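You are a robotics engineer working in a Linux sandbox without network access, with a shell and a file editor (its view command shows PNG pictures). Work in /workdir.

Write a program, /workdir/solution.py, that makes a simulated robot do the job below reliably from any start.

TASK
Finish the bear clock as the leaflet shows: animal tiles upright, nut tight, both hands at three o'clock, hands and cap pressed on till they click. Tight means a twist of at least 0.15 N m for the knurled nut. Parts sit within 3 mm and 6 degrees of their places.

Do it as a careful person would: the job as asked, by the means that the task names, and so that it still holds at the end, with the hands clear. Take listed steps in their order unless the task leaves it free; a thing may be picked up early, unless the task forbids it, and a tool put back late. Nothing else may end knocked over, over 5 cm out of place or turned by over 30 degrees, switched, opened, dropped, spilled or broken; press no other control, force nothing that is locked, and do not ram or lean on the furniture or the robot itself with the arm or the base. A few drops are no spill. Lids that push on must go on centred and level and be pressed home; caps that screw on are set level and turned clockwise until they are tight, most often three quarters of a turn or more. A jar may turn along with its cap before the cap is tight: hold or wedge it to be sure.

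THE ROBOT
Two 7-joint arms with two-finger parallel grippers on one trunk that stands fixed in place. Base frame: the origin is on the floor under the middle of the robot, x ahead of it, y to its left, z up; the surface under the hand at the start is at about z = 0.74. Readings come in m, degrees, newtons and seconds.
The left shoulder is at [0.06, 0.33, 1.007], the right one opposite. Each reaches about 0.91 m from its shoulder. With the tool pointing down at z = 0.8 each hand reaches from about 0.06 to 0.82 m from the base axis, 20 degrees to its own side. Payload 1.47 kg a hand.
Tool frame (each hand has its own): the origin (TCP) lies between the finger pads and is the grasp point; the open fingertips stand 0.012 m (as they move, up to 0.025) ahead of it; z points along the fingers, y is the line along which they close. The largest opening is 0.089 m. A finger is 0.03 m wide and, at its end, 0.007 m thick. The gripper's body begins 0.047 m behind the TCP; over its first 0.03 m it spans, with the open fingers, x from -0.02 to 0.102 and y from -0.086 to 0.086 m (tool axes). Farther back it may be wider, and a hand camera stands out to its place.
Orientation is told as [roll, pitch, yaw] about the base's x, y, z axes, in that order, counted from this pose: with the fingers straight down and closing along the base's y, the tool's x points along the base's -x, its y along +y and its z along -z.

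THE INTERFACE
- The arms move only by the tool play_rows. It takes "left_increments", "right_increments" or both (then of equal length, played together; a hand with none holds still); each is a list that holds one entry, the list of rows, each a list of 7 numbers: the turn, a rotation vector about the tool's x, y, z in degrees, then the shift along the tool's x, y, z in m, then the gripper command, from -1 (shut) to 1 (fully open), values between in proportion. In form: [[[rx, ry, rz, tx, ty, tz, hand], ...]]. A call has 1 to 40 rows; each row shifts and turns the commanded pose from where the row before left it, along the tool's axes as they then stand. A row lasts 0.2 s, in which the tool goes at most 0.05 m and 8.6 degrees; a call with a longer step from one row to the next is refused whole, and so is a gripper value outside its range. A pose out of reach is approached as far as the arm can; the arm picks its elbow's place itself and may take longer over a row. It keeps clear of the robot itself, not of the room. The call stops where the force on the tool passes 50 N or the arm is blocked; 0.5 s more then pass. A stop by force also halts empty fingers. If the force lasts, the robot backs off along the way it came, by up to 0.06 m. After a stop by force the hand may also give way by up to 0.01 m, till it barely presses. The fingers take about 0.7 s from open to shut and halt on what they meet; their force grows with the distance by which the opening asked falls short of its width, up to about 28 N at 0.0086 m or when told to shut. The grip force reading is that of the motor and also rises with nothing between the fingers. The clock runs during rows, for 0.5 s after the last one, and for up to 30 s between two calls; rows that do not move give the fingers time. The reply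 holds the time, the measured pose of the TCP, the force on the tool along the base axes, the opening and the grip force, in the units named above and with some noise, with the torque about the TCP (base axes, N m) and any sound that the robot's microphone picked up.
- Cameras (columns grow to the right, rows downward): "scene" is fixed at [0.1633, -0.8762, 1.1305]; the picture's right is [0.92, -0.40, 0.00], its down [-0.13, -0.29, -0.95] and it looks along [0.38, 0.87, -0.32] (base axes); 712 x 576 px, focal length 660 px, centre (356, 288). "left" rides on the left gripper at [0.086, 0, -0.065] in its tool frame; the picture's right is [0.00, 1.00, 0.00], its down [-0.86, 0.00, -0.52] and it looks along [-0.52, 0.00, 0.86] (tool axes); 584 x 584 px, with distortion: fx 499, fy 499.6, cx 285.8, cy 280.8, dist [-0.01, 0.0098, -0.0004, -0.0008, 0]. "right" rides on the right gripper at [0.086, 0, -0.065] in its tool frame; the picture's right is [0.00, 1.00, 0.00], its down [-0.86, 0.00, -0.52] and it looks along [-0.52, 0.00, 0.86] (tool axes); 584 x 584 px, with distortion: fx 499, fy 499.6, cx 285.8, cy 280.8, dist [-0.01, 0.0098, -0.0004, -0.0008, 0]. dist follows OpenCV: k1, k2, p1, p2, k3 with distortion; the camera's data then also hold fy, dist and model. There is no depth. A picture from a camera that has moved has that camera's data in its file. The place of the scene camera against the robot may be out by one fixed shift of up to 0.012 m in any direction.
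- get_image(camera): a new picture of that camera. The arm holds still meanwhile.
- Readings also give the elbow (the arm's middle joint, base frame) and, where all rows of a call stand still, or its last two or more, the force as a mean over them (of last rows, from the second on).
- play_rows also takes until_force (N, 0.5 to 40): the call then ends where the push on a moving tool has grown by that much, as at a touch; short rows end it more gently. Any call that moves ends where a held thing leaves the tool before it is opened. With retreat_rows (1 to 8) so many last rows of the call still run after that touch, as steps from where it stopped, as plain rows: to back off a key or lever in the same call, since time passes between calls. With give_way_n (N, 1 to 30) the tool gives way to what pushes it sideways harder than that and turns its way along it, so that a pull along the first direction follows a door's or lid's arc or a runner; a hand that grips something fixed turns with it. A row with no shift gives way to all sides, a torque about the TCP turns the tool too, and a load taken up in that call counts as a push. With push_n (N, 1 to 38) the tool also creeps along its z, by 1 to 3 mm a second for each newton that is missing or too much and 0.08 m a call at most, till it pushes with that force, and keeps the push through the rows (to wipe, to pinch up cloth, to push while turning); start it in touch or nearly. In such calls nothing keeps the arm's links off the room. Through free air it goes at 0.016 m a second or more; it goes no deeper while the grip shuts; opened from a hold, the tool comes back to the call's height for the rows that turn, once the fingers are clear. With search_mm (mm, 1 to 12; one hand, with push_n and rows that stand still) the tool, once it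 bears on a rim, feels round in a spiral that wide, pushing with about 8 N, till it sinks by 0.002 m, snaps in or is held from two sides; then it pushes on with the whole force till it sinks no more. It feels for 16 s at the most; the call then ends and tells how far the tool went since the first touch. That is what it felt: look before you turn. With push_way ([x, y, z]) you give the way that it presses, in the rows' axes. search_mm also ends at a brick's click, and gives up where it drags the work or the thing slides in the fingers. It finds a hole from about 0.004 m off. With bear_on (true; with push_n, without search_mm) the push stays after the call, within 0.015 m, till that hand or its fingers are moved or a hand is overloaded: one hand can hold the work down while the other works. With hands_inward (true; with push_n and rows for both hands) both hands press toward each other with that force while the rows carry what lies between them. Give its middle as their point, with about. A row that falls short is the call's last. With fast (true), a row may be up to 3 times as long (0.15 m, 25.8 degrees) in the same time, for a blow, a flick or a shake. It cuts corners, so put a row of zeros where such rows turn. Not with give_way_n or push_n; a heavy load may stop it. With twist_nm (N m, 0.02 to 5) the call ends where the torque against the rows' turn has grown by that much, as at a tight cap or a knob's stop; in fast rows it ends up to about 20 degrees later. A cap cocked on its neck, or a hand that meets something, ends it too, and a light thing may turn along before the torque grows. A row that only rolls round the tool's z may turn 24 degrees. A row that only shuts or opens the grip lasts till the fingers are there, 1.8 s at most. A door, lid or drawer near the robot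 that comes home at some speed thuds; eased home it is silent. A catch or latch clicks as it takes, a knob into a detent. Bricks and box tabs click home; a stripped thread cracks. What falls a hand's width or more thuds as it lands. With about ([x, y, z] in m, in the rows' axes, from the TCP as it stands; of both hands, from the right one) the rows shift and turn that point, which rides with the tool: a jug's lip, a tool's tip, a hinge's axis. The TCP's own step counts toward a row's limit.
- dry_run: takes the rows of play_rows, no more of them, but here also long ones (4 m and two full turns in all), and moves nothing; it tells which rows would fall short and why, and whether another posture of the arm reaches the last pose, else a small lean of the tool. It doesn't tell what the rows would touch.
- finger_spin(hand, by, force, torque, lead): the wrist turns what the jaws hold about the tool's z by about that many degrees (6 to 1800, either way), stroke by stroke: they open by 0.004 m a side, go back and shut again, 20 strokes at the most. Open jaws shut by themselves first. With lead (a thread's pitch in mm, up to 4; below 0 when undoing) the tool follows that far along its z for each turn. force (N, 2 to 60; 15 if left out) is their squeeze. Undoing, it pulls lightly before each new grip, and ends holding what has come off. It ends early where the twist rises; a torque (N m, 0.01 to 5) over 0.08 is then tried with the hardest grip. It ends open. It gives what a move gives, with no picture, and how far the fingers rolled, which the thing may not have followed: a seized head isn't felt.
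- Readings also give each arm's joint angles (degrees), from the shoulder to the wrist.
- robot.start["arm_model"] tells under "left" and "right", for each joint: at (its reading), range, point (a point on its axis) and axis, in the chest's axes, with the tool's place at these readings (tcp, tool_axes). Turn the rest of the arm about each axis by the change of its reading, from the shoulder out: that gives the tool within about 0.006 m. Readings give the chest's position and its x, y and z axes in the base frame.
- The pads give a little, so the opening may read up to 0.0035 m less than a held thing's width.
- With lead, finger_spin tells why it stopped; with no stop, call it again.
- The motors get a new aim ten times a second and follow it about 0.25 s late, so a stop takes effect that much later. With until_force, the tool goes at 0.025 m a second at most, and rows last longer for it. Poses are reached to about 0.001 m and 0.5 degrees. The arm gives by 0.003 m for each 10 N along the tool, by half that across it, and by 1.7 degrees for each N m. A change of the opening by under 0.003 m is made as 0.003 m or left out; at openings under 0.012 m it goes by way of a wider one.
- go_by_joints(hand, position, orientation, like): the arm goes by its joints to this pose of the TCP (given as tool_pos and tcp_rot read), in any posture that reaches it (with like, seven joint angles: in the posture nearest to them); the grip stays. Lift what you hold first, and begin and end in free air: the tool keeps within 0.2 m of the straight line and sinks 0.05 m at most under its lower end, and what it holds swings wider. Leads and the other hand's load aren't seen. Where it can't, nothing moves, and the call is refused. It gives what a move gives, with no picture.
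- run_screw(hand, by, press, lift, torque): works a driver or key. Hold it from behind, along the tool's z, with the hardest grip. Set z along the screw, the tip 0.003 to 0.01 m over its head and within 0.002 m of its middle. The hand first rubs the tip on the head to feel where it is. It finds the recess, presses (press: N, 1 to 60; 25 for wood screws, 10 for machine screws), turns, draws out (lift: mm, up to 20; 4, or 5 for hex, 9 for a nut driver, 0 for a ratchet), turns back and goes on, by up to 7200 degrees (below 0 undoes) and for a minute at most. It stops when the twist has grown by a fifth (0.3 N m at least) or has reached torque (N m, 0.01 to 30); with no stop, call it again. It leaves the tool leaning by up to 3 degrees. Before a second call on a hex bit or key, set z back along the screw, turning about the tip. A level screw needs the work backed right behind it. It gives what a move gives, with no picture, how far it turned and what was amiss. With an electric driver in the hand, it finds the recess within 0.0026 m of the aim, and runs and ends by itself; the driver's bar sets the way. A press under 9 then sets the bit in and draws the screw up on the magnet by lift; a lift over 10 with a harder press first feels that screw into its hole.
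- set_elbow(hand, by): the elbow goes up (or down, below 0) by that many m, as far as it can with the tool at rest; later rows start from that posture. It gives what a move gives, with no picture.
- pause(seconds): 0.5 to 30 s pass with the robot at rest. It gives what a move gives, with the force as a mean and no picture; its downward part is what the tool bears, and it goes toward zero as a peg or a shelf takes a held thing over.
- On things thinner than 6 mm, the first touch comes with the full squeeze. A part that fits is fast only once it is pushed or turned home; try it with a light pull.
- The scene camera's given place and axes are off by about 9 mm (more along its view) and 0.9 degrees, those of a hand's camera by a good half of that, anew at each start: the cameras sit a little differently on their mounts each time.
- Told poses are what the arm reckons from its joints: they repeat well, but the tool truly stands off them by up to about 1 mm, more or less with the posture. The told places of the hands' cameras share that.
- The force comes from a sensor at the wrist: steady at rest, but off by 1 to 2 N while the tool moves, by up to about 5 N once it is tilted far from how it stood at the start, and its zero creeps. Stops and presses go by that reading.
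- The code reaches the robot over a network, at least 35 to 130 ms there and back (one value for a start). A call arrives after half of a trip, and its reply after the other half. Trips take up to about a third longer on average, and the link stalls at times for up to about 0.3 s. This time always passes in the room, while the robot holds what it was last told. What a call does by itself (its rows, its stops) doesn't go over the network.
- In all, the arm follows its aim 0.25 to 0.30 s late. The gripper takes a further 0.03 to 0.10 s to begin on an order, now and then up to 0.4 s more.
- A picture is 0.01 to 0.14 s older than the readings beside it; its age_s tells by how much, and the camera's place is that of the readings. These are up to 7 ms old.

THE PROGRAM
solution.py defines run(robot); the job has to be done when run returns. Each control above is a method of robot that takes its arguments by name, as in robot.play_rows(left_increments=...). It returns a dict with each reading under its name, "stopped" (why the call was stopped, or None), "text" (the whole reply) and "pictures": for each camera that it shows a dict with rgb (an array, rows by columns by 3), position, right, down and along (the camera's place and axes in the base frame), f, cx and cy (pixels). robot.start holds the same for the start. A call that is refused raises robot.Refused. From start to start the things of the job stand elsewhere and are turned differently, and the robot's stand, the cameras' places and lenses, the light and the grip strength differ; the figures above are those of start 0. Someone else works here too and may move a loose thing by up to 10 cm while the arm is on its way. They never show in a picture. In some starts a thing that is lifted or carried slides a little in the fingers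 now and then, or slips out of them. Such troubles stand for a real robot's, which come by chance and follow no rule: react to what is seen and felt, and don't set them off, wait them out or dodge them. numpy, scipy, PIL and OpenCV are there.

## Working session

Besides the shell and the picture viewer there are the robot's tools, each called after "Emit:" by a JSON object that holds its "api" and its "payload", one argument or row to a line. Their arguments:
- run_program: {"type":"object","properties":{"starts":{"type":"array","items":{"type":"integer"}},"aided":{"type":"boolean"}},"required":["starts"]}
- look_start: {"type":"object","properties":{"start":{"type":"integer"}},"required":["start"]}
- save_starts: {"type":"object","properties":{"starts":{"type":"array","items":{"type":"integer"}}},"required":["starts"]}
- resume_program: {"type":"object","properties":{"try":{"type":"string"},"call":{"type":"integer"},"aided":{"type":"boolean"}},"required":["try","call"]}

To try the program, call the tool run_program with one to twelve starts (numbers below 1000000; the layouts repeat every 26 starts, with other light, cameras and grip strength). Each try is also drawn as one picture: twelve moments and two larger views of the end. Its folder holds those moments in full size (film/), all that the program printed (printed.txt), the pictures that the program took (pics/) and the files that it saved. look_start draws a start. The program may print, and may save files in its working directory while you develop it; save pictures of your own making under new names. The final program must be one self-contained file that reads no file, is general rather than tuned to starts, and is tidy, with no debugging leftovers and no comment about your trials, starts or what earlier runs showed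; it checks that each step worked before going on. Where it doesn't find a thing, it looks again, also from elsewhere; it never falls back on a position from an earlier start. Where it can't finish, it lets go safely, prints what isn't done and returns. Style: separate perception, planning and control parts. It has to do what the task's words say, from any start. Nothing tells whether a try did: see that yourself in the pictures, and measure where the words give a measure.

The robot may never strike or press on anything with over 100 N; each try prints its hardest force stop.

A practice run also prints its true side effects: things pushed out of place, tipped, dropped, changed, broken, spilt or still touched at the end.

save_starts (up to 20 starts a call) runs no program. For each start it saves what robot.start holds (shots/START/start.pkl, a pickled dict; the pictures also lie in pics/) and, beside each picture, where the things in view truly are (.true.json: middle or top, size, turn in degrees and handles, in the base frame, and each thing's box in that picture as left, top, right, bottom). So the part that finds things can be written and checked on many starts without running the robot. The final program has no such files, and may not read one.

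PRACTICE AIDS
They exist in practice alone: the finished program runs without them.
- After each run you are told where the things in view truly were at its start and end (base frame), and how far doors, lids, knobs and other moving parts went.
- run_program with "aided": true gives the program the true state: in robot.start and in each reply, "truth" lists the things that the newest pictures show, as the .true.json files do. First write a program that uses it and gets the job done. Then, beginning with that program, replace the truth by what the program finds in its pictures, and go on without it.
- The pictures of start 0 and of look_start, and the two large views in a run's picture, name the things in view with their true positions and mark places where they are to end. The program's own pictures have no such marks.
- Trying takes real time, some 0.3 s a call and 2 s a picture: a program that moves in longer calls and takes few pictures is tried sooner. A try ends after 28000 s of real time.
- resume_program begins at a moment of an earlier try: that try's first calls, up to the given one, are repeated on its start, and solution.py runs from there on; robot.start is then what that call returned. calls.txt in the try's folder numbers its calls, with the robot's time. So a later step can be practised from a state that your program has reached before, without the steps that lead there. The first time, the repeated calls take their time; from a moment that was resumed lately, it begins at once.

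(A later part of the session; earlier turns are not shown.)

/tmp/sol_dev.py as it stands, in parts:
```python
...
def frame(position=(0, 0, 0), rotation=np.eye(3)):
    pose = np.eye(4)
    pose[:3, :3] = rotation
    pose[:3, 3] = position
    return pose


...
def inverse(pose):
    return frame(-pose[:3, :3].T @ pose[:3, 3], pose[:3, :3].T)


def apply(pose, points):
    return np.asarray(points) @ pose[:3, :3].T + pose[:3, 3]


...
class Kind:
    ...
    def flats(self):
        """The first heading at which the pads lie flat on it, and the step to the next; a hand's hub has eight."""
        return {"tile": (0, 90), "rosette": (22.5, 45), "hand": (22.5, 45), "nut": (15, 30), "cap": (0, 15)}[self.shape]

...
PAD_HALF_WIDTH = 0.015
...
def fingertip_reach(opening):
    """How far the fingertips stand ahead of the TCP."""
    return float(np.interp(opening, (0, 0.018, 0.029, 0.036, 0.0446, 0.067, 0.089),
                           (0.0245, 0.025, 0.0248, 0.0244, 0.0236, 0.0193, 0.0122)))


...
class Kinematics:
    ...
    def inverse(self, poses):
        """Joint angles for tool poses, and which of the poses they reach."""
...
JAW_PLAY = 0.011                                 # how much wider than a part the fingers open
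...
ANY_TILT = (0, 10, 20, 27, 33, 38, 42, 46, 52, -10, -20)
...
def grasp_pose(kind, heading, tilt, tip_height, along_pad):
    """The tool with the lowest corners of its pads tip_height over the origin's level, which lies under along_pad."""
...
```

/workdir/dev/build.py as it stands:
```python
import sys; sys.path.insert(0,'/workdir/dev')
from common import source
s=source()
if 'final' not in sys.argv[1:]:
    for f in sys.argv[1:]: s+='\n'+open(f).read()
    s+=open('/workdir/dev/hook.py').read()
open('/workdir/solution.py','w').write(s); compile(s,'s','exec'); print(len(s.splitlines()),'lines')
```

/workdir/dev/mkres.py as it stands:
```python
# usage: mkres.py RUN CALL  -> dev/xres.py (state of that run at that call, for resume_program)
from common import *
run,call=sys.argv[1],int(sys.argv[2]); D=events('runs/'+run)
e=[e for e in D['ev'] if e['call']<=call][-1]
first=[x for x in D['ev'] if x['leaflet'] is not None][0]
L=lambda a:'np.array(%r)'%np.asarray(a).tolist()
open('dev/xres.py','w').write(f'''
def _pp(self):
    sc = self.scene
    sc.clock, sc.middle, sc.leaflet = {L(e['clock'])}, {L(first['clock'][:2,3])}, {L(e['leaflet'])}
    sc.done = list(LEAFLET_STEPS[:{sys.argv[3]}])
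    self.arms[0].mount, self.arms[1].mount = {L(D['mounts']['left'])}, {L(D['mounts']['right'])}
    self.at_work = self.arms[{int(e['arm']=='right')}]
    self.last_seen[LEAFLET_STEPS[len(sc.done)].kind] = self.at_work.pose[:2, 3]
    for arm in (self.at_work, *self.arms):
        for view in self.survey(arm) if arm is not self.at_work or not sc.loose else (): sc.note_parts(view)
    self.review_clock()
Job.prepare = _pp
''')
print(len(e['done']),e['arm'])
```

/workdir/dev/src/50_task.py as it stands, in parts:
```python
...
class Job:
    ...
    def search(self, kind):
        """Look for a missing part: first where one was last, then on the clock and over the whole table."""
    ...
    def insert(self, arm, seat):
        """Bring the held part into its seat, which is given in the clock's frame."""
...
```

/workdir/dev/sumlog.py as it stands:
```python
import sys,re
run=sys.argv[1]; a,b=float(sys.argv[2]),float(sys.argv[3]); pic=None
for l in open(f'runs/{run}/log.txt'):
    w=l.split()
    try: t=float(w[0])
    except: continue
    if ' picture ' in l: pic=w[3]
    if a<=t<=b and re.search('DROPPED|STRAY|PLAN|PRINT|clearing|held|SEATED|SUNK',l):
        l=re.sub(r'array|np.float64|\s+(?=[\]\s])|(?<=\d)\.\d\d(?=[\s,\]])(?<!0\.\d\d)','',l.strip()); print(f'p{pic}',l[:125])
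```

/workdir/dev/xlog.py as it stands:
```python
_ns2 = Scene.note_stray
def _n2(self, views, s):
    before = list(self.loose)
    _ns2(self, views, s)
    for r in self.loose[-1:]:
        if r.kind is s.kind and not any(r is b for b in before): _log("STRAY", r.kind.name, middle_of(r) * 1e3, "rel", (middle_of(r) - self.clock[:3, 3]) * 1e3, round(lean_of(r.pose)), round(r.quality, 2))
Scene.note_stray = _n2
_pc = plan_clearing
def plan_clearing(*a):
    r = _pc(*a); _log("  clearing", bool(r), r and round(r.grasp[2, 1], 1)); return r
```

View /workdir/runs/061_start24/film.png

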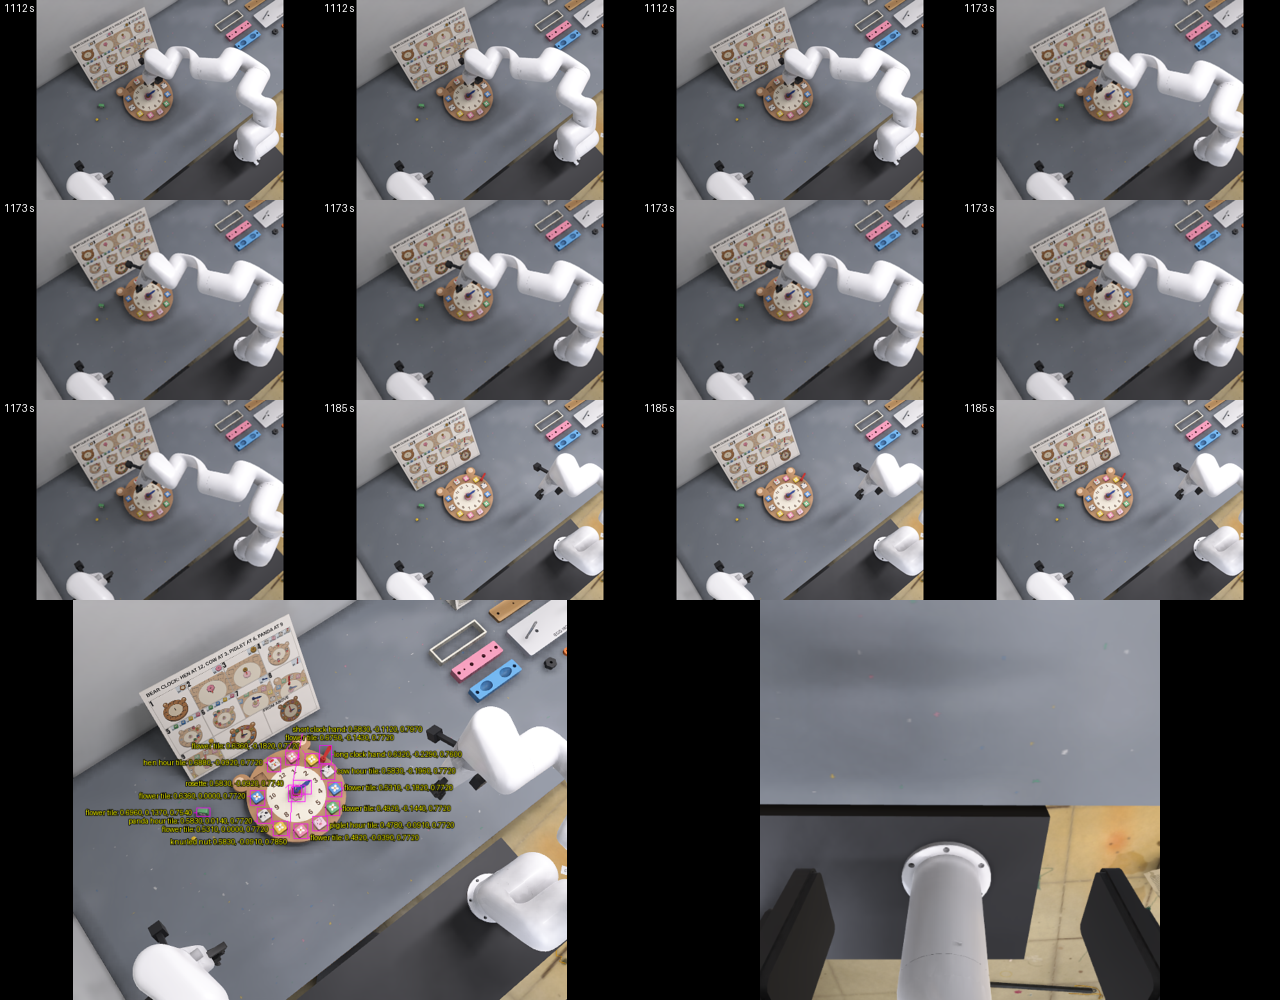

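```bash
cd /workdir && cat > /tmp/e.py <<'EOF'
import sys; sys.path.insert(0,'dev'); from ed import sub
sub('T','''                if plan is None:
                    return
''','''                if plan is None:
                    break
''')
sub('T','''        self.search(step.kind)                                           # later steps must keep clear of it
''','''        self.scene.forget(step.kind)
        self.search(step.kind)                                           # for the next round, and to keep clear of it
''')
sub('P','''    def has_found(self, kind):
''','''    def forget(self, kind):
        self.loose = [part for part in self.loose if part.kind is not kind]

    def has_found(self, kind):
''')
sub('P','''                self.loose = [part for part in self.loose if part.kind is not kind]
                return max(''','''                self.forget(kind)
                return max(''')
EOF
python /tmp/e.py; python dev/build.py dev/xlog.py dev/xres.py
```

```text
2213 lines
```

Emit:
{"api": "resume_program", "payload": {
  "try": "059_start24",
  "call": 545
}}

```text
start 24: the program ran to its end; ended at 1356 s after 123 calls; force stops 0; side effects: none; picture: runs/062_start24/film.png
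truly, at the start (base frame, m): cow hour tile middle [0.388, 0.024, 0.747], turned -144.0 degrees; flower tile middle [0.433, -0.26, 0.747], turned -89.0 degrees; flower tile middle [0.514, 0.102, 0.747], turned -68.0 degrees; hen hour tile middle [0.563, -0.294, 0.747], turned 179.0 degrees; flower tile middle [0.627, 0.078, 0.747], turned -58.0 degrees; piglet hour tile middle [0.608, -0.273, 0.747], turned 177.0 degrees; flower tile middle [0.582, 0.209, 0.747], turned 152.0 degrees; flower tile middle [0.504, -0.275, 0.747], turned -15.0 degrees; panda hour tile middle [0.636, 0.154, 0.747], turned 18.0 degrees; flower tile middle [0.718, -0.301, 0.747], turned 80.0 degrees; flower tile middle [0.728, 0.116, 0.747], turned -6.0 degrees; flower tile middle [0.664, -0.301, 0.747], turned 114.0 degrees; rosette middle [0.429, 0.239, 0.744], turned 48.0 degrees; knurled nut middle [0.507, 0.226, 0.746], turned -84.0 degrees; short clock hand middle [0.623, -0.431, 0.745], turned -95.0 degrees; long clock hand middle [0.714, -0.443, 0.745], turned 145.0 degrees
truly, at the end (base frame, m): cow hour tile middle [0.583, -0.196, 0.772], turned -90.0 degrees; flower tile middle [0.531, -0.182, 0.772], turned -90.0 degrees; flower tile middle [0.492, -0.039, 0.772], turned -90.0 degrees; hen hour tile middle [0.688, -0.092, 0.772], turned -90.0 degrees; flower tile middle [0.531, 0.0, 0.772], turned -90.0 degrees; piglet hour tile middle [0.478, -0.091, 0.772], turned -90.0 degrees; flower tile middle [0.696, 0.137, 0.754], turned 49.0 degrees; flower tile middle [0.636, -0.182, 0.772], turned 0.0 degrees; panda hour tile middle [0.583, 0.014, 0.772], turned -90.0 degrees; flower tile middle [0.675, -0.143, 0.772], turned 90.0 degrees; flower tile middle [0.636, 0.0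, 0.772], turned 0.0 degrees; flower tile middle [0.492, -0.144, 0.772], turned 180.0 degrees; rosette middle [0.583, -0.092, 0.774], turned 45.0 degrees; knurled nut middle [0.583, -0.091, 0.785], turned -107.0 degrees; short clock hand middle [0.583, -0.112, 0.797], turned -90.0 degrees; long clock hand middle [0.616, -0.091, 0.808], turned -90.0 degrees
1356 The clock is finished.
sim time 1355.8 calls 123
```

```bash
cd /workdir && python dev/sumlog.py 062_start24 0 3000
```

```text
p12 1156.2 PLAN long hand False None 7.9s
p16 1180.5 STRAY long hand [ 617 -205 779] rel [ 34 -114 9] 145 0.88
p17 1201.2 clearing True 0.0
p17 1201.2 PLAN long hand False ('right', ([ 617, -208]), 'tilt', -10, 'cost', (1.04)) 4.3s
p22 1234.6 STRAY long hand [ 483 -291 745] rel [ -99.2 -200.81 -24] 174 0.93
p22 1234.6 PLAN long hand False ('right', ([ 484, -292]), 'tilt', 35, 'cost', (1.56)) 0.1s
p27 1282.6 STRAY long hand [ 481 -252 744] rel [-101 -160.88 -25] 0 0.94
p27 1282.6 PLAN long hand True ('right', ([ 481, -252]), 'tilt', 0, 'cost', (1.11)) 0.1s
p29 1306.5 held long hand [ 0.82 0.07 1.1 -0.69 1 0.79] q0.94 0.0s
p29 1310.3 SUNK True long hand [ 0.59 0.31 -1 -0.16 -0.14 -0.06]
p30 1312.5 SEATED True long hand [-0.13 -0.23 1 -0.45 1 0.01] 0.89
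p32 1324.4 SEATED True long hand [ 0.33 0.06 0.87 -0.37 -0.47 0.27] 0.89
p32 1324.4 PLAN cap True ('left', ([648, 197.7]), 'tilt', 0, 'cost', (0.9)) 0.1s
p34 1341.4 held cap [-0.01 -0.66 -0.17 0.03 0. -0.02] q1 0.0s
p34 1344.2 SUNK True cap [-0.51 0.43 -0.94 -0.2 0.03 -0.28]
p35 1348.8 SEATED True cap [-0.07 -0.05 0.02 0.03 0.17 -0.88] 0.9
p36 1355.8 PRINT The clock is finished.
```

```bash
cd /workdir && python dev/mkres.py 059_start10 449 15 && python dev/build.py dev/xlog.py dev/xres.py
```

```text
15 right
2213 lines
```

Emit:
{"api": "resume_program", "payload": {
  "try": "059_start10",
  "call": 449
}}

```text
start 10: the program ran to its end; ended at 1064 s after 69 calls; force stops 0; side effects: none; picture: runs/063_start10/film.png
truly, at the start (base frame, m): cow hour tile middle [0.447, 0.192, 0.747], turned 107.0 degrees; flower tile middle [0.555, -0.22, 0.747], turned 75.0 degrees; flower tile middle [0.574, 0.231, 0.747], turned -125.0 degrees; hen hour tile middle [0.438, -0.215, 0.747], turned -32.0 degrees; flower tile middle [0.666, 0.275, 0.747], turned 73.0 degrees; piglet hour tile middle [0.612, -0.135, 0.747], turned -31.0 degrees; flower tile middle [0.588, 0.382, 0.747], turned 170.0 degrees; flower tile middle [0.649, -0.193, 0.747], turned -49.0 degrees; panda hour tile middle [0.862, 0.26, 0.747], turned 43.0 degrees; flower tile middle [0.757, -0.132, 0.747], turned -70.0 degrees; flower tile middle [0.8, 0.327, 0.747], turned -16.0 degrees; flower tile middle [0.717, -0.21, 0.747], turned 39.0 degrees; rosette middle [0.443, 0.289, 0.744], turned 29.0 degrees; knurled nut middle [0.748, 0.534, 0.746], turned -163.0 degrees; short clock hand middle [0.584, -0.323, 0.745], turned -122.0 degrees; long clock hand middle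 [0.748, -0.349, 0.745], turned 177.0 degrees
truly, at the end (base frame, m): cow hour tile middle [0.633, -0.047, 0.772], turned -90.0 degrees; flower tile middle [0.581, -0.032, 0.772], turned 90.0 degrees; flower tile middle [0.542, 0.112, 0.772], turned 180.0 degrees; hen hour tile middle [0.738, 0.06, 0.772], turned -90.0 degrees; flower tile middle [0.58, 0.15, 0.772], turned 90.0 degrees; piglet hour tile middle [0.528, 0.059, 0.772], turned -90.0 degrees; flower tile middle [0.724, 0.111, 0.772], turned 180.0 degrees; flower tile middle [0.686, -0.032, 0.772], turned 0.0 degrees; panda hour tile middle [0.633, 0.164, 0.772], turned -90.0 degrees; flower tile middle [0.724, 0.006, 0.772], turned -90.0 degrees; flower tile middle [0.686, 0.15, 0.772], turned 0.0 degrees; flower tile middle [0.542, 0.007, 0.772], turned 90.0 degrees; rosette middle [0.633, 0.058, 0.774], turned 0.0 degrees; knurled nut middle [0.633, 0.059, 0.785], turned 95.0 degrees; short clock hand middle [0.632, 0.038, 0.797], turned -91.0 degrees; long clock hand middle [0.672, 0.009, 0.772], turned 114.0 degrees
1064 Not done: long hand, cap
sim time 1063.6 calls 69
```

```bash
cd /workdir && python dev/sumlog.py 063_start10 0 3000 | grep -v -E "held|SUNK"; python dev/mkres.py 059_start17 621 15 && python dev/build.py dev/xlog.py dev/xres.py
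```

```text
p16 942.9 STRAY long hand [643 -5 775] rel [ 9 -63 5] 175 0.92
p16 942.9 clearing False None
p16 942.9 PLAN long hand False None 3.4s
p20 974.1 STRAY long hand [642.8 -4 775] rel [ 9 -63 5] 174 0.94
p21 989.5 clearing False None
p21 989.5 PLAN long hand False None 3.4s
p25 1006.7 STRAY long hand [643 -5 775] rel [ 9 -63 5] 174 0.93
p26 1024.4 clearing False None
p26 1024.4 PLAN long hand False None 4.0s
p30 1043.1 STRAY long hand [642 -4 775] rel [ 8.7 -63 5.6] 174 0.95
p31 1063.6 PRINT Not done: long hand, cap
14 right
2213 lines
```

Emit:
{"api": "resume_program", "payload": {
  "try": "059_start17",
  "call": 621
}}

```text
start 17: the program ran to its end; ended at 1537 s after 89 calls; force stops 0; side effects: none; picture: runs/064_start17/film.png
truly, at the start (base frame, m): cow hour tile middle [0.523, 0.169, 0.747], turned 8.0 degrees; flower tile middle [0.503, -0.248, 0.747], turned -93.0 degrees; flower tile middle [0.429, 0.241, 0.747], turned -159.0 degrees; hen hour tile middle [0.566, -0.368, 0.747], turned -111.0 degrees; flower tile middle [0.574, 0.132, 0.747], turned -95.0 degrees; piglet hour tile middle [0.642, -0.223, 0.747], turned -96.0 degrees; flower tile middle [0.565, 0.225, 0.747], turned 127.0 degrees; flower tile middle [0.667, -0.283, 0.747], turned -68.0 degrees; panda hour tile middle [0.623, 0.206, 0.747], turned -144.0 degrees; flower tile middle [0.784, -0.265, 0.747], turned -85.0 degrees; flower tile middle [0.711, 0.181, 0.747], turned -66.0 degrees; flower tile middle [0.888, -0.252, 0.747], turned 118.0 degrees; rosette middle [0.789, 0.401, 0.744], turned -162.0 degrees; knurled nut middle [0.559, 0.284, 0.746], turned 35.0 degrees; short clock hand middle [0.515, -0.466, 0.745], turned -172.0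 degrees; long clock hand middle [0.691, -0.455, 0.745], turned 157.0 degrees
truly, at the end (base frame, m): cow hour tile middle [0.633, -0.146, 0.772], turned -90.0 degrees; flower tile middle [0.581, -0.132, 0.772], turned -90.0 degrees; hen hour tile middle [0.738, -0.041, 0.772], turned -90.0 degrees; flower tile middle [0.685, -0.132, 0.772], turned -90.0 degrees; flower tile middle [0.724, -0.094, 0.772], turned -90.0 degrees; flower tile middle [0.686, 0.049, 0.772], turned -90.0 degrees; flower tile middle [0.724, 0.011, 0.772], turned 179.0 degrees; short clock hand middle [0.633, -0.062, 0.797], turned -90.0 degrees; long clock hand middle [0.677, -0.096, 0.772], turned 65.0 degrees; centre cap middle [0.704, 0.285, 0.746], turned -38.0 degrees
1440 hen tile: it does not sit in its place
1537 Not done: long hand, cap
sim time 1537.0 calls 89
```

```bash
cd /workdir && python dev/sumlog.py 064_start17 0 3000 | grep -v -E "held|SUNK"; python dev/mkres.py 059_start20 668 15 && python dev/build.py dev/xlog.py dev/xres.py
```

```text
p16 1375.0 STRAY long hand [648.9 -83 775] rel [ 14.8 -40.19 5] 173 0.92
p16 1375.0 clearing False None
p16 1375.0 PLAN long hand False None 4.3s
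p20 1413.5 STRAY long hand [648 -83 775] rel [ 14 -40.16 5] 173 0.91
p22 1436.1 SEATED False hen tile [-0.78 0.7 2 0.2 0.6 0.09] 0.36
p23 1438.1 SEATED False hen tile [ 0.37 0.64 0.82 0.26 -0.06 -0.09] 0.31
p24 1440.5 SEATED False hen tile [ 0.64 0.62 3 0.08 -0. -0.2] 0.31
p24 1440.5 PRINT hen tile: it does not sit in its place
p24 1440.5 PLAN hen tile True ('right', ([ 649, -208]), 'tilt', 38, 'cost', (1.97)) 0.1s
p27 1458.0 SEATED True hen tile [-0.42 0.43 0.51 0.15 0.19 -0.02] 0.96
p27 1458.0 clearing False None
p27 1458.0 PLAN long hand False None 4.2s
p31 1479.3 STRAY long hand [649 -83 775.2] rel [ 14 -41 5] 173 0.92
p32 1497.1 clearing False None
p32 1497.1 PLAN long hand False None 3.6s
p36 1514.6 STRAY long hand [648 -83 775] rel [ 14 -40.72 4] 173 0.9
p37 1537.0 PRINT Not done: long hand, cap
15 right
2213 lines
```

Emit:
{"api": "resume_program", "payload": {
  "try": "059_start20",
  "call": 668
}}

```text
start 20: the program ran to its end; ended at 1467 s after 103 calls; force stops 0; side effects: none; picture: runs/065_start20/film.png
truly, at the start (base frame, m): cow hour tile middle [0.425, 0.11, 0.747], turned 0.0 degrees; flower tile middle [0.501, -0.223, 0.747], turned 76.0 degrees; flower tile middle [0.661, 0.247, 0.747], turned 128.0 degrees; hen hour tile middle [0.468, -0.317, 0.747], turned 84.0 degrees; flower tile middle [0.705, 0.134, 0.747], turned -106.0 degrees; piglet hour tile middle [0.561, -0.285, 0.747], turned -90.0 degrees; flower tile middle [0.681, 0.189, 0.747], turned 94.0 degrees; flower tile middle [0.589, -0.223, 0.747], turned -71.0 degrees; panda hour tile middle [0.746, 0.206, 0.747], turned 160.0 degrees; flower tile middle [0.69, -0.244, 0.747], turned 40.0 degrees; flower tile middle [0.827, 0.225, 0.747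], turned 63.0 degrees; flower tile middle [0.682, -0.322, 0.747], turned 19.0 degrees; rosette middle [0.571, 0.252, 0.744], turned -7.0 degrees; knurled nut middle [0.538, 0.324, 0.746], turned 60.0 degrees; short clock hand middle [0.521, -0.386, 0.745], turned -7.0 degrees; long clock hand middle [0.65, -0.372, 0.745], turned -85.0 degrees
truly, at the end (base frame, m): cow hour tile middle [0.633, -0.147, 0.772], turned -90.0 degrees; flower tile middle [0.581, -0.133, 0.772], turned 90.0 degrees; flower tile middle [0.542, 0.01, 0.772], turned 90.0 degrees; hen hour tile middle [0.738, -0.042, 0.772], turned -90.0 degrees; flower tile middle [0.581, 0.048, 0.772], turned -90.0 degrees; piglet hour tile middle [0.528, -0.042, 0.772], turned -90.0 degrees; flower tile middle [0.724, 0.011, 0.772], turned 90.0 degrees; flower tile middle [0.686, -0.132, 0.772], turned -90.0 degrees; panda hour tile middle [0.633, 0.062, 0.772], turned -90.0 degrees; flower tile middle [0.724, -0.094, 0.772], turned 90.0 degrees; flower tile middle [0.686, 0.049, 0.772], turned 90.0 degrees; flower tile middle [0.543, -0.095, 0.772], turned 0.0 degrees; rosette middle [0.633, -0.043, 0.774], turned 135.0 degrees; knurled nut middle [0.633, -0.042, 0.785], turned -25.0 degrees; short clock hand middle [0.633, -0.063, 0.797], turned -90.0 degrees; long clock hand middle [0.666, -0.043, 0.808], turned -91.0 degrees
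1467 The clock is finished.
sim time 1466.8 calls 103
```

```bash
cd /workdir && python dev/sumlog.py 065_start20 0 3000 | grep -v -E "held|SUNK"
```

```text
p16 1329.9 STRAY long hand [ 633 -137 786] rel [ 1 -96 16] 165 0.89
p16 1329.9 PLAN long hand False ('right', ([ 634, -137]), 'tilt', 35, 'cost', (1.61)) 0.1s
p21 1385.6 STRAY long hand [ 612 -235 745] rel [ -20.47 -194 -24.9] 0 0.82
p21 1385.6 PLAN long hand True ('right', ([ 612, -235]), 'tilt', 0, 'cost', (1.08)) 0.1s
p23 1420.0 #69 r play_r 5 {'push_n': 6, 'search_mm': 2} [632. -42.3 832.3] F [-0.2, 0.6, 1.2] Mz 0.02 w 0.0148 J [ 17 42 14 81 -1
p24 1422.2 SEATED True long hand [-0.27 -0.37 1 0.09 1 1] 0.86
p26 1434.2 SEATED True long hand [ 0.34 -0.1 0.56 -0.14 -0.66 -0.58] 0.88
p26 1434.2 PLAN cap True ('left', ([670.58, 340.44]), 'tilt', 0, 'cost', (1.16)) 0.1s
p29 1459.8 SEATED True cap [ 0.06 -0.31 1 0.08 0.44 -0.5] 1.0
p30 1466.8 PRINT The clock is finished.
```

```bash
cd /workdir; ls runs | cut -c1-3 | uniq -c | tail -22 | tr '\n' ' '; echo; for b in 052 053 054 055 056; do for r in runs/${b}_*; do echo "$(basename $r): $(grep -v -E 'finished|sim time' $r/printed.txt | tr '\n' '|' | cut -c1-200)"; done; done | grep -v ': $'
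```

```text
     12 044      12 045       1 046       1 047      12 048       6 049       6 050       4 051       4 052       1 053       6 054       4 055      12 056       1 057       1 058       8 059       1 060       1 061       1 062       1 063       1 064       1 065 
052_start14: 93 knurled nut it no longer lies as it did|99 knurled nut: it no longer lies as it did|117   stray lean 0 q 0.84 z 746|284 knurled nut DONE|304 dropped panda tile|322   stray lean 179 q 0.91 z 744|365
052_start2037: 75 rosette: it has slid in the fingers|139 dropped knurled nut|156   stray lean 0 q 0.92 z 776|334 knurled nut DONE|354 dropped panda tile|374   stray lean 92 q 0.71 z 784|426 panda tile DONE|444 drop
052_start3: 72 rosette: it has slid in the fingers|99 rosette: it has slid in the fingers|160 dropped knurled nut|175   stray lean 0 q 0.91 z 776|357 knurled nut DONE|377 dropped panda tile|397   stray lean 91 q 
052_start45: 113 dropped knurled nut|129   stray lean 0 q 0.91 z 776|312 knurled nut DONE|333 dropped panda tile|358   stray lean 171 q 0.93 z 774|405   stray lean 89 q 0.9 z 754|455 panda tile DONE|467 cow tile t
053_start45: 497.9 [ 0.6832 -0.2037  0.8434] [ -0.2  42.8 -89.6] [-42.  61.  60.  87.  -8.  53. -87.] [ 0.29  -0.478  1.124] [-0.3, 0.4, -0.2] None|499.7 [ 0.6837 -0.2033  0.8442] [  0.   42.9 -89.5] [ -10.   43. 
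054_start14: 101 knurled nut the fingers closed to 0 mm|116   stray lean 0 q 0.84 z 746|307 knurled nut DONE|326 dropped panda tile|349   stray lean 92 q 0.65 z 784|407 panda tile DONE|426 dropped cow tile|449   s
054_start2037: 64 rosette: it no longer lies as it did|113 dropped knurled nut|129   stray lean 0 q 0.94 z 776|311 knurled nut DONE|330 dropped panda tile|353   stray lean 91 q 0.82 z 785|412 panda tile DONE|429 dro
054_start3: 98 dropped knurled nut|115   stray lean 0 q 0.94 z 776|295 knurled nut DONE|314 dropped panda tile|337   stray lean 90 q 0.79 z 785|394 panda tile DONE|414 dropped cow tile|438   stray lean 0 q 0.79 z
054_start40: 104 dropped knurled nut|122   stray lean 0 q 0.9 z 776|304 knurled nut DONE|321 dropped panda tile|343   stray lean 88 q 0.73 z 784|343   clearing True|398   stray lean 89 q 0.89 z 755|448 panda tile 
054_start43: 95 knurled nut it slipped out of the fingers|110   stray lean 178 q 0.8 z 747|154   stray lean 91 q 0.82 z 753|190   stray lean 0 q 0.89 z 746|357 knurled nut DONE|376 dropped panda tile|399   stray l
054_start45: 115 dropped knurled nut|133   stray lean 0 q 0.93 z 776|317 knurled nut DONE|340 dropped panda tile|363   stray lean 93 q 0.57 z 785|378 panda tile: it no longer lies as it did|404   stray lean 88 q 0
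055_start2030: 76 dropped panda tile|97   stray lean 0 q 0.95 z 777|121 panda tile DONE|137 dropped cow tile|157   stray lean 91 q 0.78 z 785|207 cow tile DONE|228 dropped hen tile|250   stray lean 168 q 1.0 z 776|2
055_start21: 73 dropped panda tile|94   stray lean 0 q 1.0 z 777|117 panda tile DONE|132 dropped cow tile|152   stray lean 92 q 0.91 z 785|152   clearing True|201   stray lean 91 q 0.91 z 755|263 cow tile: it has 
055_start45: 80 dropped panda tile|103   stray lean 89 q 0.8 z 785|153 panda tile DONE|169 dropped cow tile|195   stray lean 91 q 0.87 z 785|195   clearing True|244   stray lean 91 q 0.86 z 755|298 cow tile DONE|3
055_start7: 193   stray lean 94 q 0.51 z 754|193 panda tile no tip plan|193   clearing False|193 panda tile FAILED|220 dropped cow tile|241   stray lean 0 q 0.89 z 777|268 cow tile DONE|284 dropped hen tile|305  
056_start2046: yellow flower tile: it has slid in the fingers|green flower tile: it does not go into its place|long hand: it slipped out of the fingers|
056_start2047: rosette: it no longer lies as it did|
056_start2048: panda tile: it no longer lies as it did|
056_start2049: panda tile: the fingers closed to 0 mm|
056_start2050: rosette: it has slid in the fingers|hen tile: it has slid in the fingers|cap: it slipped out of the fingers|cap: it does not sit in its place|Not done: cap|
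056_start2051: knurled nut: it no longer lies as it did|
056_start2052: panda tile: the fingers closed to 0 mm|
056_start2054: yellow flower tile: it has slid in the fingers|
056_start2056: panda tile: the fingers closed to 0 mm|pink flower tile: it has slid in the fingers|
```

```bash
cd /workdir && for b in 036 037 038 039 040 041 042 043 044 045 048 056; do n=$(ls -d runs/${b}_* 2>/dev/null | wc -l); echo "$b n=$n $(cat runs/${b}_*/printed.txt | grep -E 'slipped|not seen in' | sed -E 's/^[0-9]+ //' | cut -d: -f1 | cut -c1-12 | sort | uniq -c | tr -s ' ' | tr '\n' ';')"; done; grep -h -B12 "long hand: it slipped" runs/0[34]*/log.txt 2>/dev/null | grep -c "left the tool"; grep -n -i "left the tool" runs/056_start2046/printed.txt | head -3; sed -n 1,400p runs/056_start2046/calls.txt | tail -60 | tr '\n' ';' | cut -c1-1500
```

```text
036 n=12  1 short hand;
037 n=1 
038 n=1 
039 n=1 
040 n=1 
041 n=1 
042 n=1 
043 n=6  1 rosette;
044 n=12  1 short hand;
045 n=12  1 rosette;
048 n=12  1 cow tile; 1 short hand;
056 n=12  1 cap; 1 long hand;
0
332 648.8 s play_rows;333 650.0 s play_rows;334 650.1 s get_image;335 652.5 s go_by_joints;336 653.5 s go_by_joints;337 653.6 s get_image;338 655.9 s play_rows;339 657.4 s play_rows;340 658.4 s play_rows;341 661.2 s play_rows;342 662.2 s play_rows;343 663.4 s play_rows;344 664.9 s play_rows;345 667.4 s go_by_joints;346 667.5 s get_image;347 669.9 s go_by_joints;348 670.0 s get_image;349 673.6 s play_rows;350 676.3 s go_by_joints;351 676.4 s get_image;352 678.8 s play_rows;353 680.2 s play_rows;354 681.4 s play_rows;355 686.4 s play_rows;356 686.5 s get_image;357 687.9 s play_rows;358 690.8 s play_rows;359 692.0 s play_rows;360 693.2 s play_rows;361 693.3 s get_image;362 694.8 s play_rows;363 695.9 s play_rows;364 698.2 s play_rows;365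 698.3 s get_image;366 700.3 s play_rows;367 701.1 s play_rows;368 702.1 s play_rows;369 703.2 s play_rows;370 703.3 s get_image;371 704.9 s play_rows;372 706.0 s set_elbow;373 708.6 s go_by_joints;374 711.4 s go_by_joints;375 711.5 s get_image;376 713.4 s play_rows;377 714.9 s play_rows;378 715.9 s play_rows;379 720.0 s play_rows;380 720.1 s get_image;381 721.3 s play_rows;382 722.9 s play_rows;383 724.5 s play_rows;384 725.4 s play_rows;385 726.4 s play_rows;386 727.6 s play_rows;387 727.8 s get_image;388 729.1 s play_rows;389 731.5 s go_by_joints;390 731.6 s get_image;391 734.4 s go_by_joints;
```

```bash
cd /workdir && cat > /tmp/e.py <<'EOF'
import sys; sys.path.insert(0,'dev'); from ed import sub
sub('L','''    by_sides = range(0, 360, 180 if on_side or kind.blade else kind.flats[1])
    for headings in (by_sides, (90, 270)) if on_side else (by_sides,):   # or else by its ends
        ways = np.array(list(product(headings, ANY_TILT, tip_heights, (-0.009, 0, 0.009))))
        grasps = np.array([inverse(part.pose) @ under @ grasp_pose(kind, *way) for way in ways])
''','''    if kind.blade:                                                       # by its hub, or else by its blade
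        holds = (under, (0, 180)), (under @ frame((0.028, 0, 0.0035)), (0, 180))
    elif on_side:                                                        # by its sides, or else by its ends
        holds = (under, (0, 180)), (under, (90, 270))
    else:
        holds = ((under, range(0, 360, kind.flats[1])),)
    for origin, headings in holds:
        ways = np.array(list(product(headings, ANY_TILT, tip_heights, (-0.009, 0, 0.009))))
        grasps = np.array([inverse(part.pose) @ origin @ grasp_pose(kind, *way) for way in ways])
''')
sub('L','''        return kind.height, kind.height + JAW_PLAY
''','''        return kind.height, kind.height + JAW_PLAY
    if kind.blade and apply(grasp, (0, 0, fingertip_reach(kind.width)))[0] > PAD_HALF_WIDTH:
        return 0.009, 0.012 + JAW_PLAY                                   # the blade tapers
''')
EOF
python /tmp/e.py; (OMP_NUM_THREADS=1 timeout 550 python dev/t66.py 2 60 | grep -E "NO|^\[" > /tmp/o2; cat /tmp/o2); python dev/mkres.py 059_start10 449 15 && python dev/build.py dev/xlog.py dev/xres.py
```

```text
9 long hand dial [ 19. -54.] -132 NONE None 4.1s
[('dial NONE', 1), ('dial clear', 20), ('dial right', 10), ('table clear', 3), ('table right', 26)]
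15 right
2220 lines
```

Emit:
{"api": "resume_program", "payload": {
  "try": "059_start10",
  "call": 449
}}

```text
start 10: the program ran to its end; ended at 1132 s after 121 calls; force stops 0; side effects: none; picture: runs/066_start10/film.png
truly, at the start (base frame, m): cow hour tile middle [0.447, 0.192, 0.747], turned 107.0 degrees; flower tile middle [0.555, -0.22, 0.747], turned 75.0 degrees; flower tile middle [0.574, 0.231, 0.747], turned -125.0 degrees; hen hour tile middle [0.438, -0.215, 0.747], turned -32.0 degrees; flower tile middle [0.666, 0.275, 0.747], turned 73.0 degrees; piglet hour tile middle [0.612, -0.135, 0.747], turned -31.0 degrees; flower tile middle [0.588, 0.382, 0.747], turned 170.0 degrees; flower tile middle [0.649, -0.193, 0.747], turned -49.0 degrees; panda hour tile middle [0.862, 0.26, 0.747], turned 43.0 degrees; flower tile middle [0.757, -0.132, 0.747], turned -70.0 degrees; flower tile middle [0.8, 0.327, 0.747], turned -16.0 degrees; flower tile middle [0.717, -0.21, 0.747], turned 39.0 degrees; rosette middle [0.443, 0.289, 0.744], turned 29.0 degrees; knurled nut middle [0.748, 0.534, 0.746], turned -163.0 degrees; short clock hand middle [0.584, -0.323, 0.745], turned -122.0 degrees; long clock hand middle [0.748, -0.349, 0.745], turned 177.0 degrees
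truly, at the end (base frame, m): cow hour tile middle [0.633, -0.047, 0.772], turned -90.0 degrees; flower tile middle [0.581, -0.032, 0.772], turned 90.0 degrees; flower tile middle [0.542, 0.112, 0.772], turned 180.0 degrees; hen hour tile middle [0.738, 0.06, 0.772], turned -90.0 degrees; flower tile middle [0.58, 0.15, 0.772], turned 90.0 degrees; piglet hour tile middle [0.528, 0.059, 0.772], turned -90.0 degrees; flower tile middle [0.724, 0.111, 0.772], turned 180.0 degrees; flower tile middle [0.686, -0.032, 0.772], turned 0.0 degrees; panda hour tile middle [0.633, 0.164, 0.772], turned -90.0 degrees; flower tile middle [0.724, 0.006, 0.772], turned -90.0 degrees; flower tile middle [0.686, 0.15, 0.772], turned 0.0 degrees; flower tile middle [0.542, 0.007, 0.772], turned 90.0 degrees; rosette middle [0.633, 0.058, 0.774], turned 0.0 degrees; knurled nut middle [0.633, 0.059, 0.785], turned 95.0 degrees; short clock hand middle [0.633, 0.038, 0.797], turned -91.0 degrees; long clock hand middle [0.666, 0.059, 0.808], turned -90.0 degrees
1132 The clock is finished.
sim time 1132.2 calls 121
```

```bash
cd /workdir; python dev/sumlog.py 066_start10 0 3000 | grep -v -E "held|SUNK"
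```

```text
p16 945.2 STRAY long hand [643 -4 775] rel [ 9 -63 5] 175 0.93
p16 945.2 clearing True 0.0
p16 945.2 PLAN long hand False ('left', ([643, -5]), 'tilt', -10, 'cost', (1.1)) 4.7s
p21 1003.1 STRAY long hand [493 237 745] rel [-139 178 -24] 174 0.96
p21 1003.1 PLAN long hand False ('left', ([494, 237]), 'tilt', 35, 'cost', (1.42)) 0.1s
p26 1056.8 STRAY long hand [524 207 744] rel [-108 149 -24] 0 0.98
p26 1056.8 PLAN long hand True ('left', ([524, 207]), 'tilt', 0, 'cost', (1.1)) 0.1s
p29 1089.3 SEATED True long hand [-0.13 0.15 1 -0.41 1 -0.39] 0.89
p31 1102.0 SEATED True long hand [ 0.21 -0.07 0.4 -0.04 -0.35 -0.45] 0.82
p31 1102.0 PLAN cap True ('left', ([742, 441]), 'tilt', 0, 'cost', (1.2)) 0.1s
p34 1125.4 SEATED True cap [ 0.05 -0.17 0.33 0.02 0.11 1] 0.99
p35 1132.2 PRINT The clock is finished.
```

```bash
cd /workdir && cp -r dev/src dev/src_bak14 && python dev/build.py final && python dev/lint.py | grep -v "unused local"; awk 'length>120' solution.py | wc -l; cp solution.py dev/final_6.py; md5sum solution.py; diff <(cat dev/final_5.py) solution.py | grep -c '^[<>]'
```

```text
2087 lines
unused globals ['run']
long lines []
0
65bce095a97a8dc5ae51328197b43301  solution.py
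122
```

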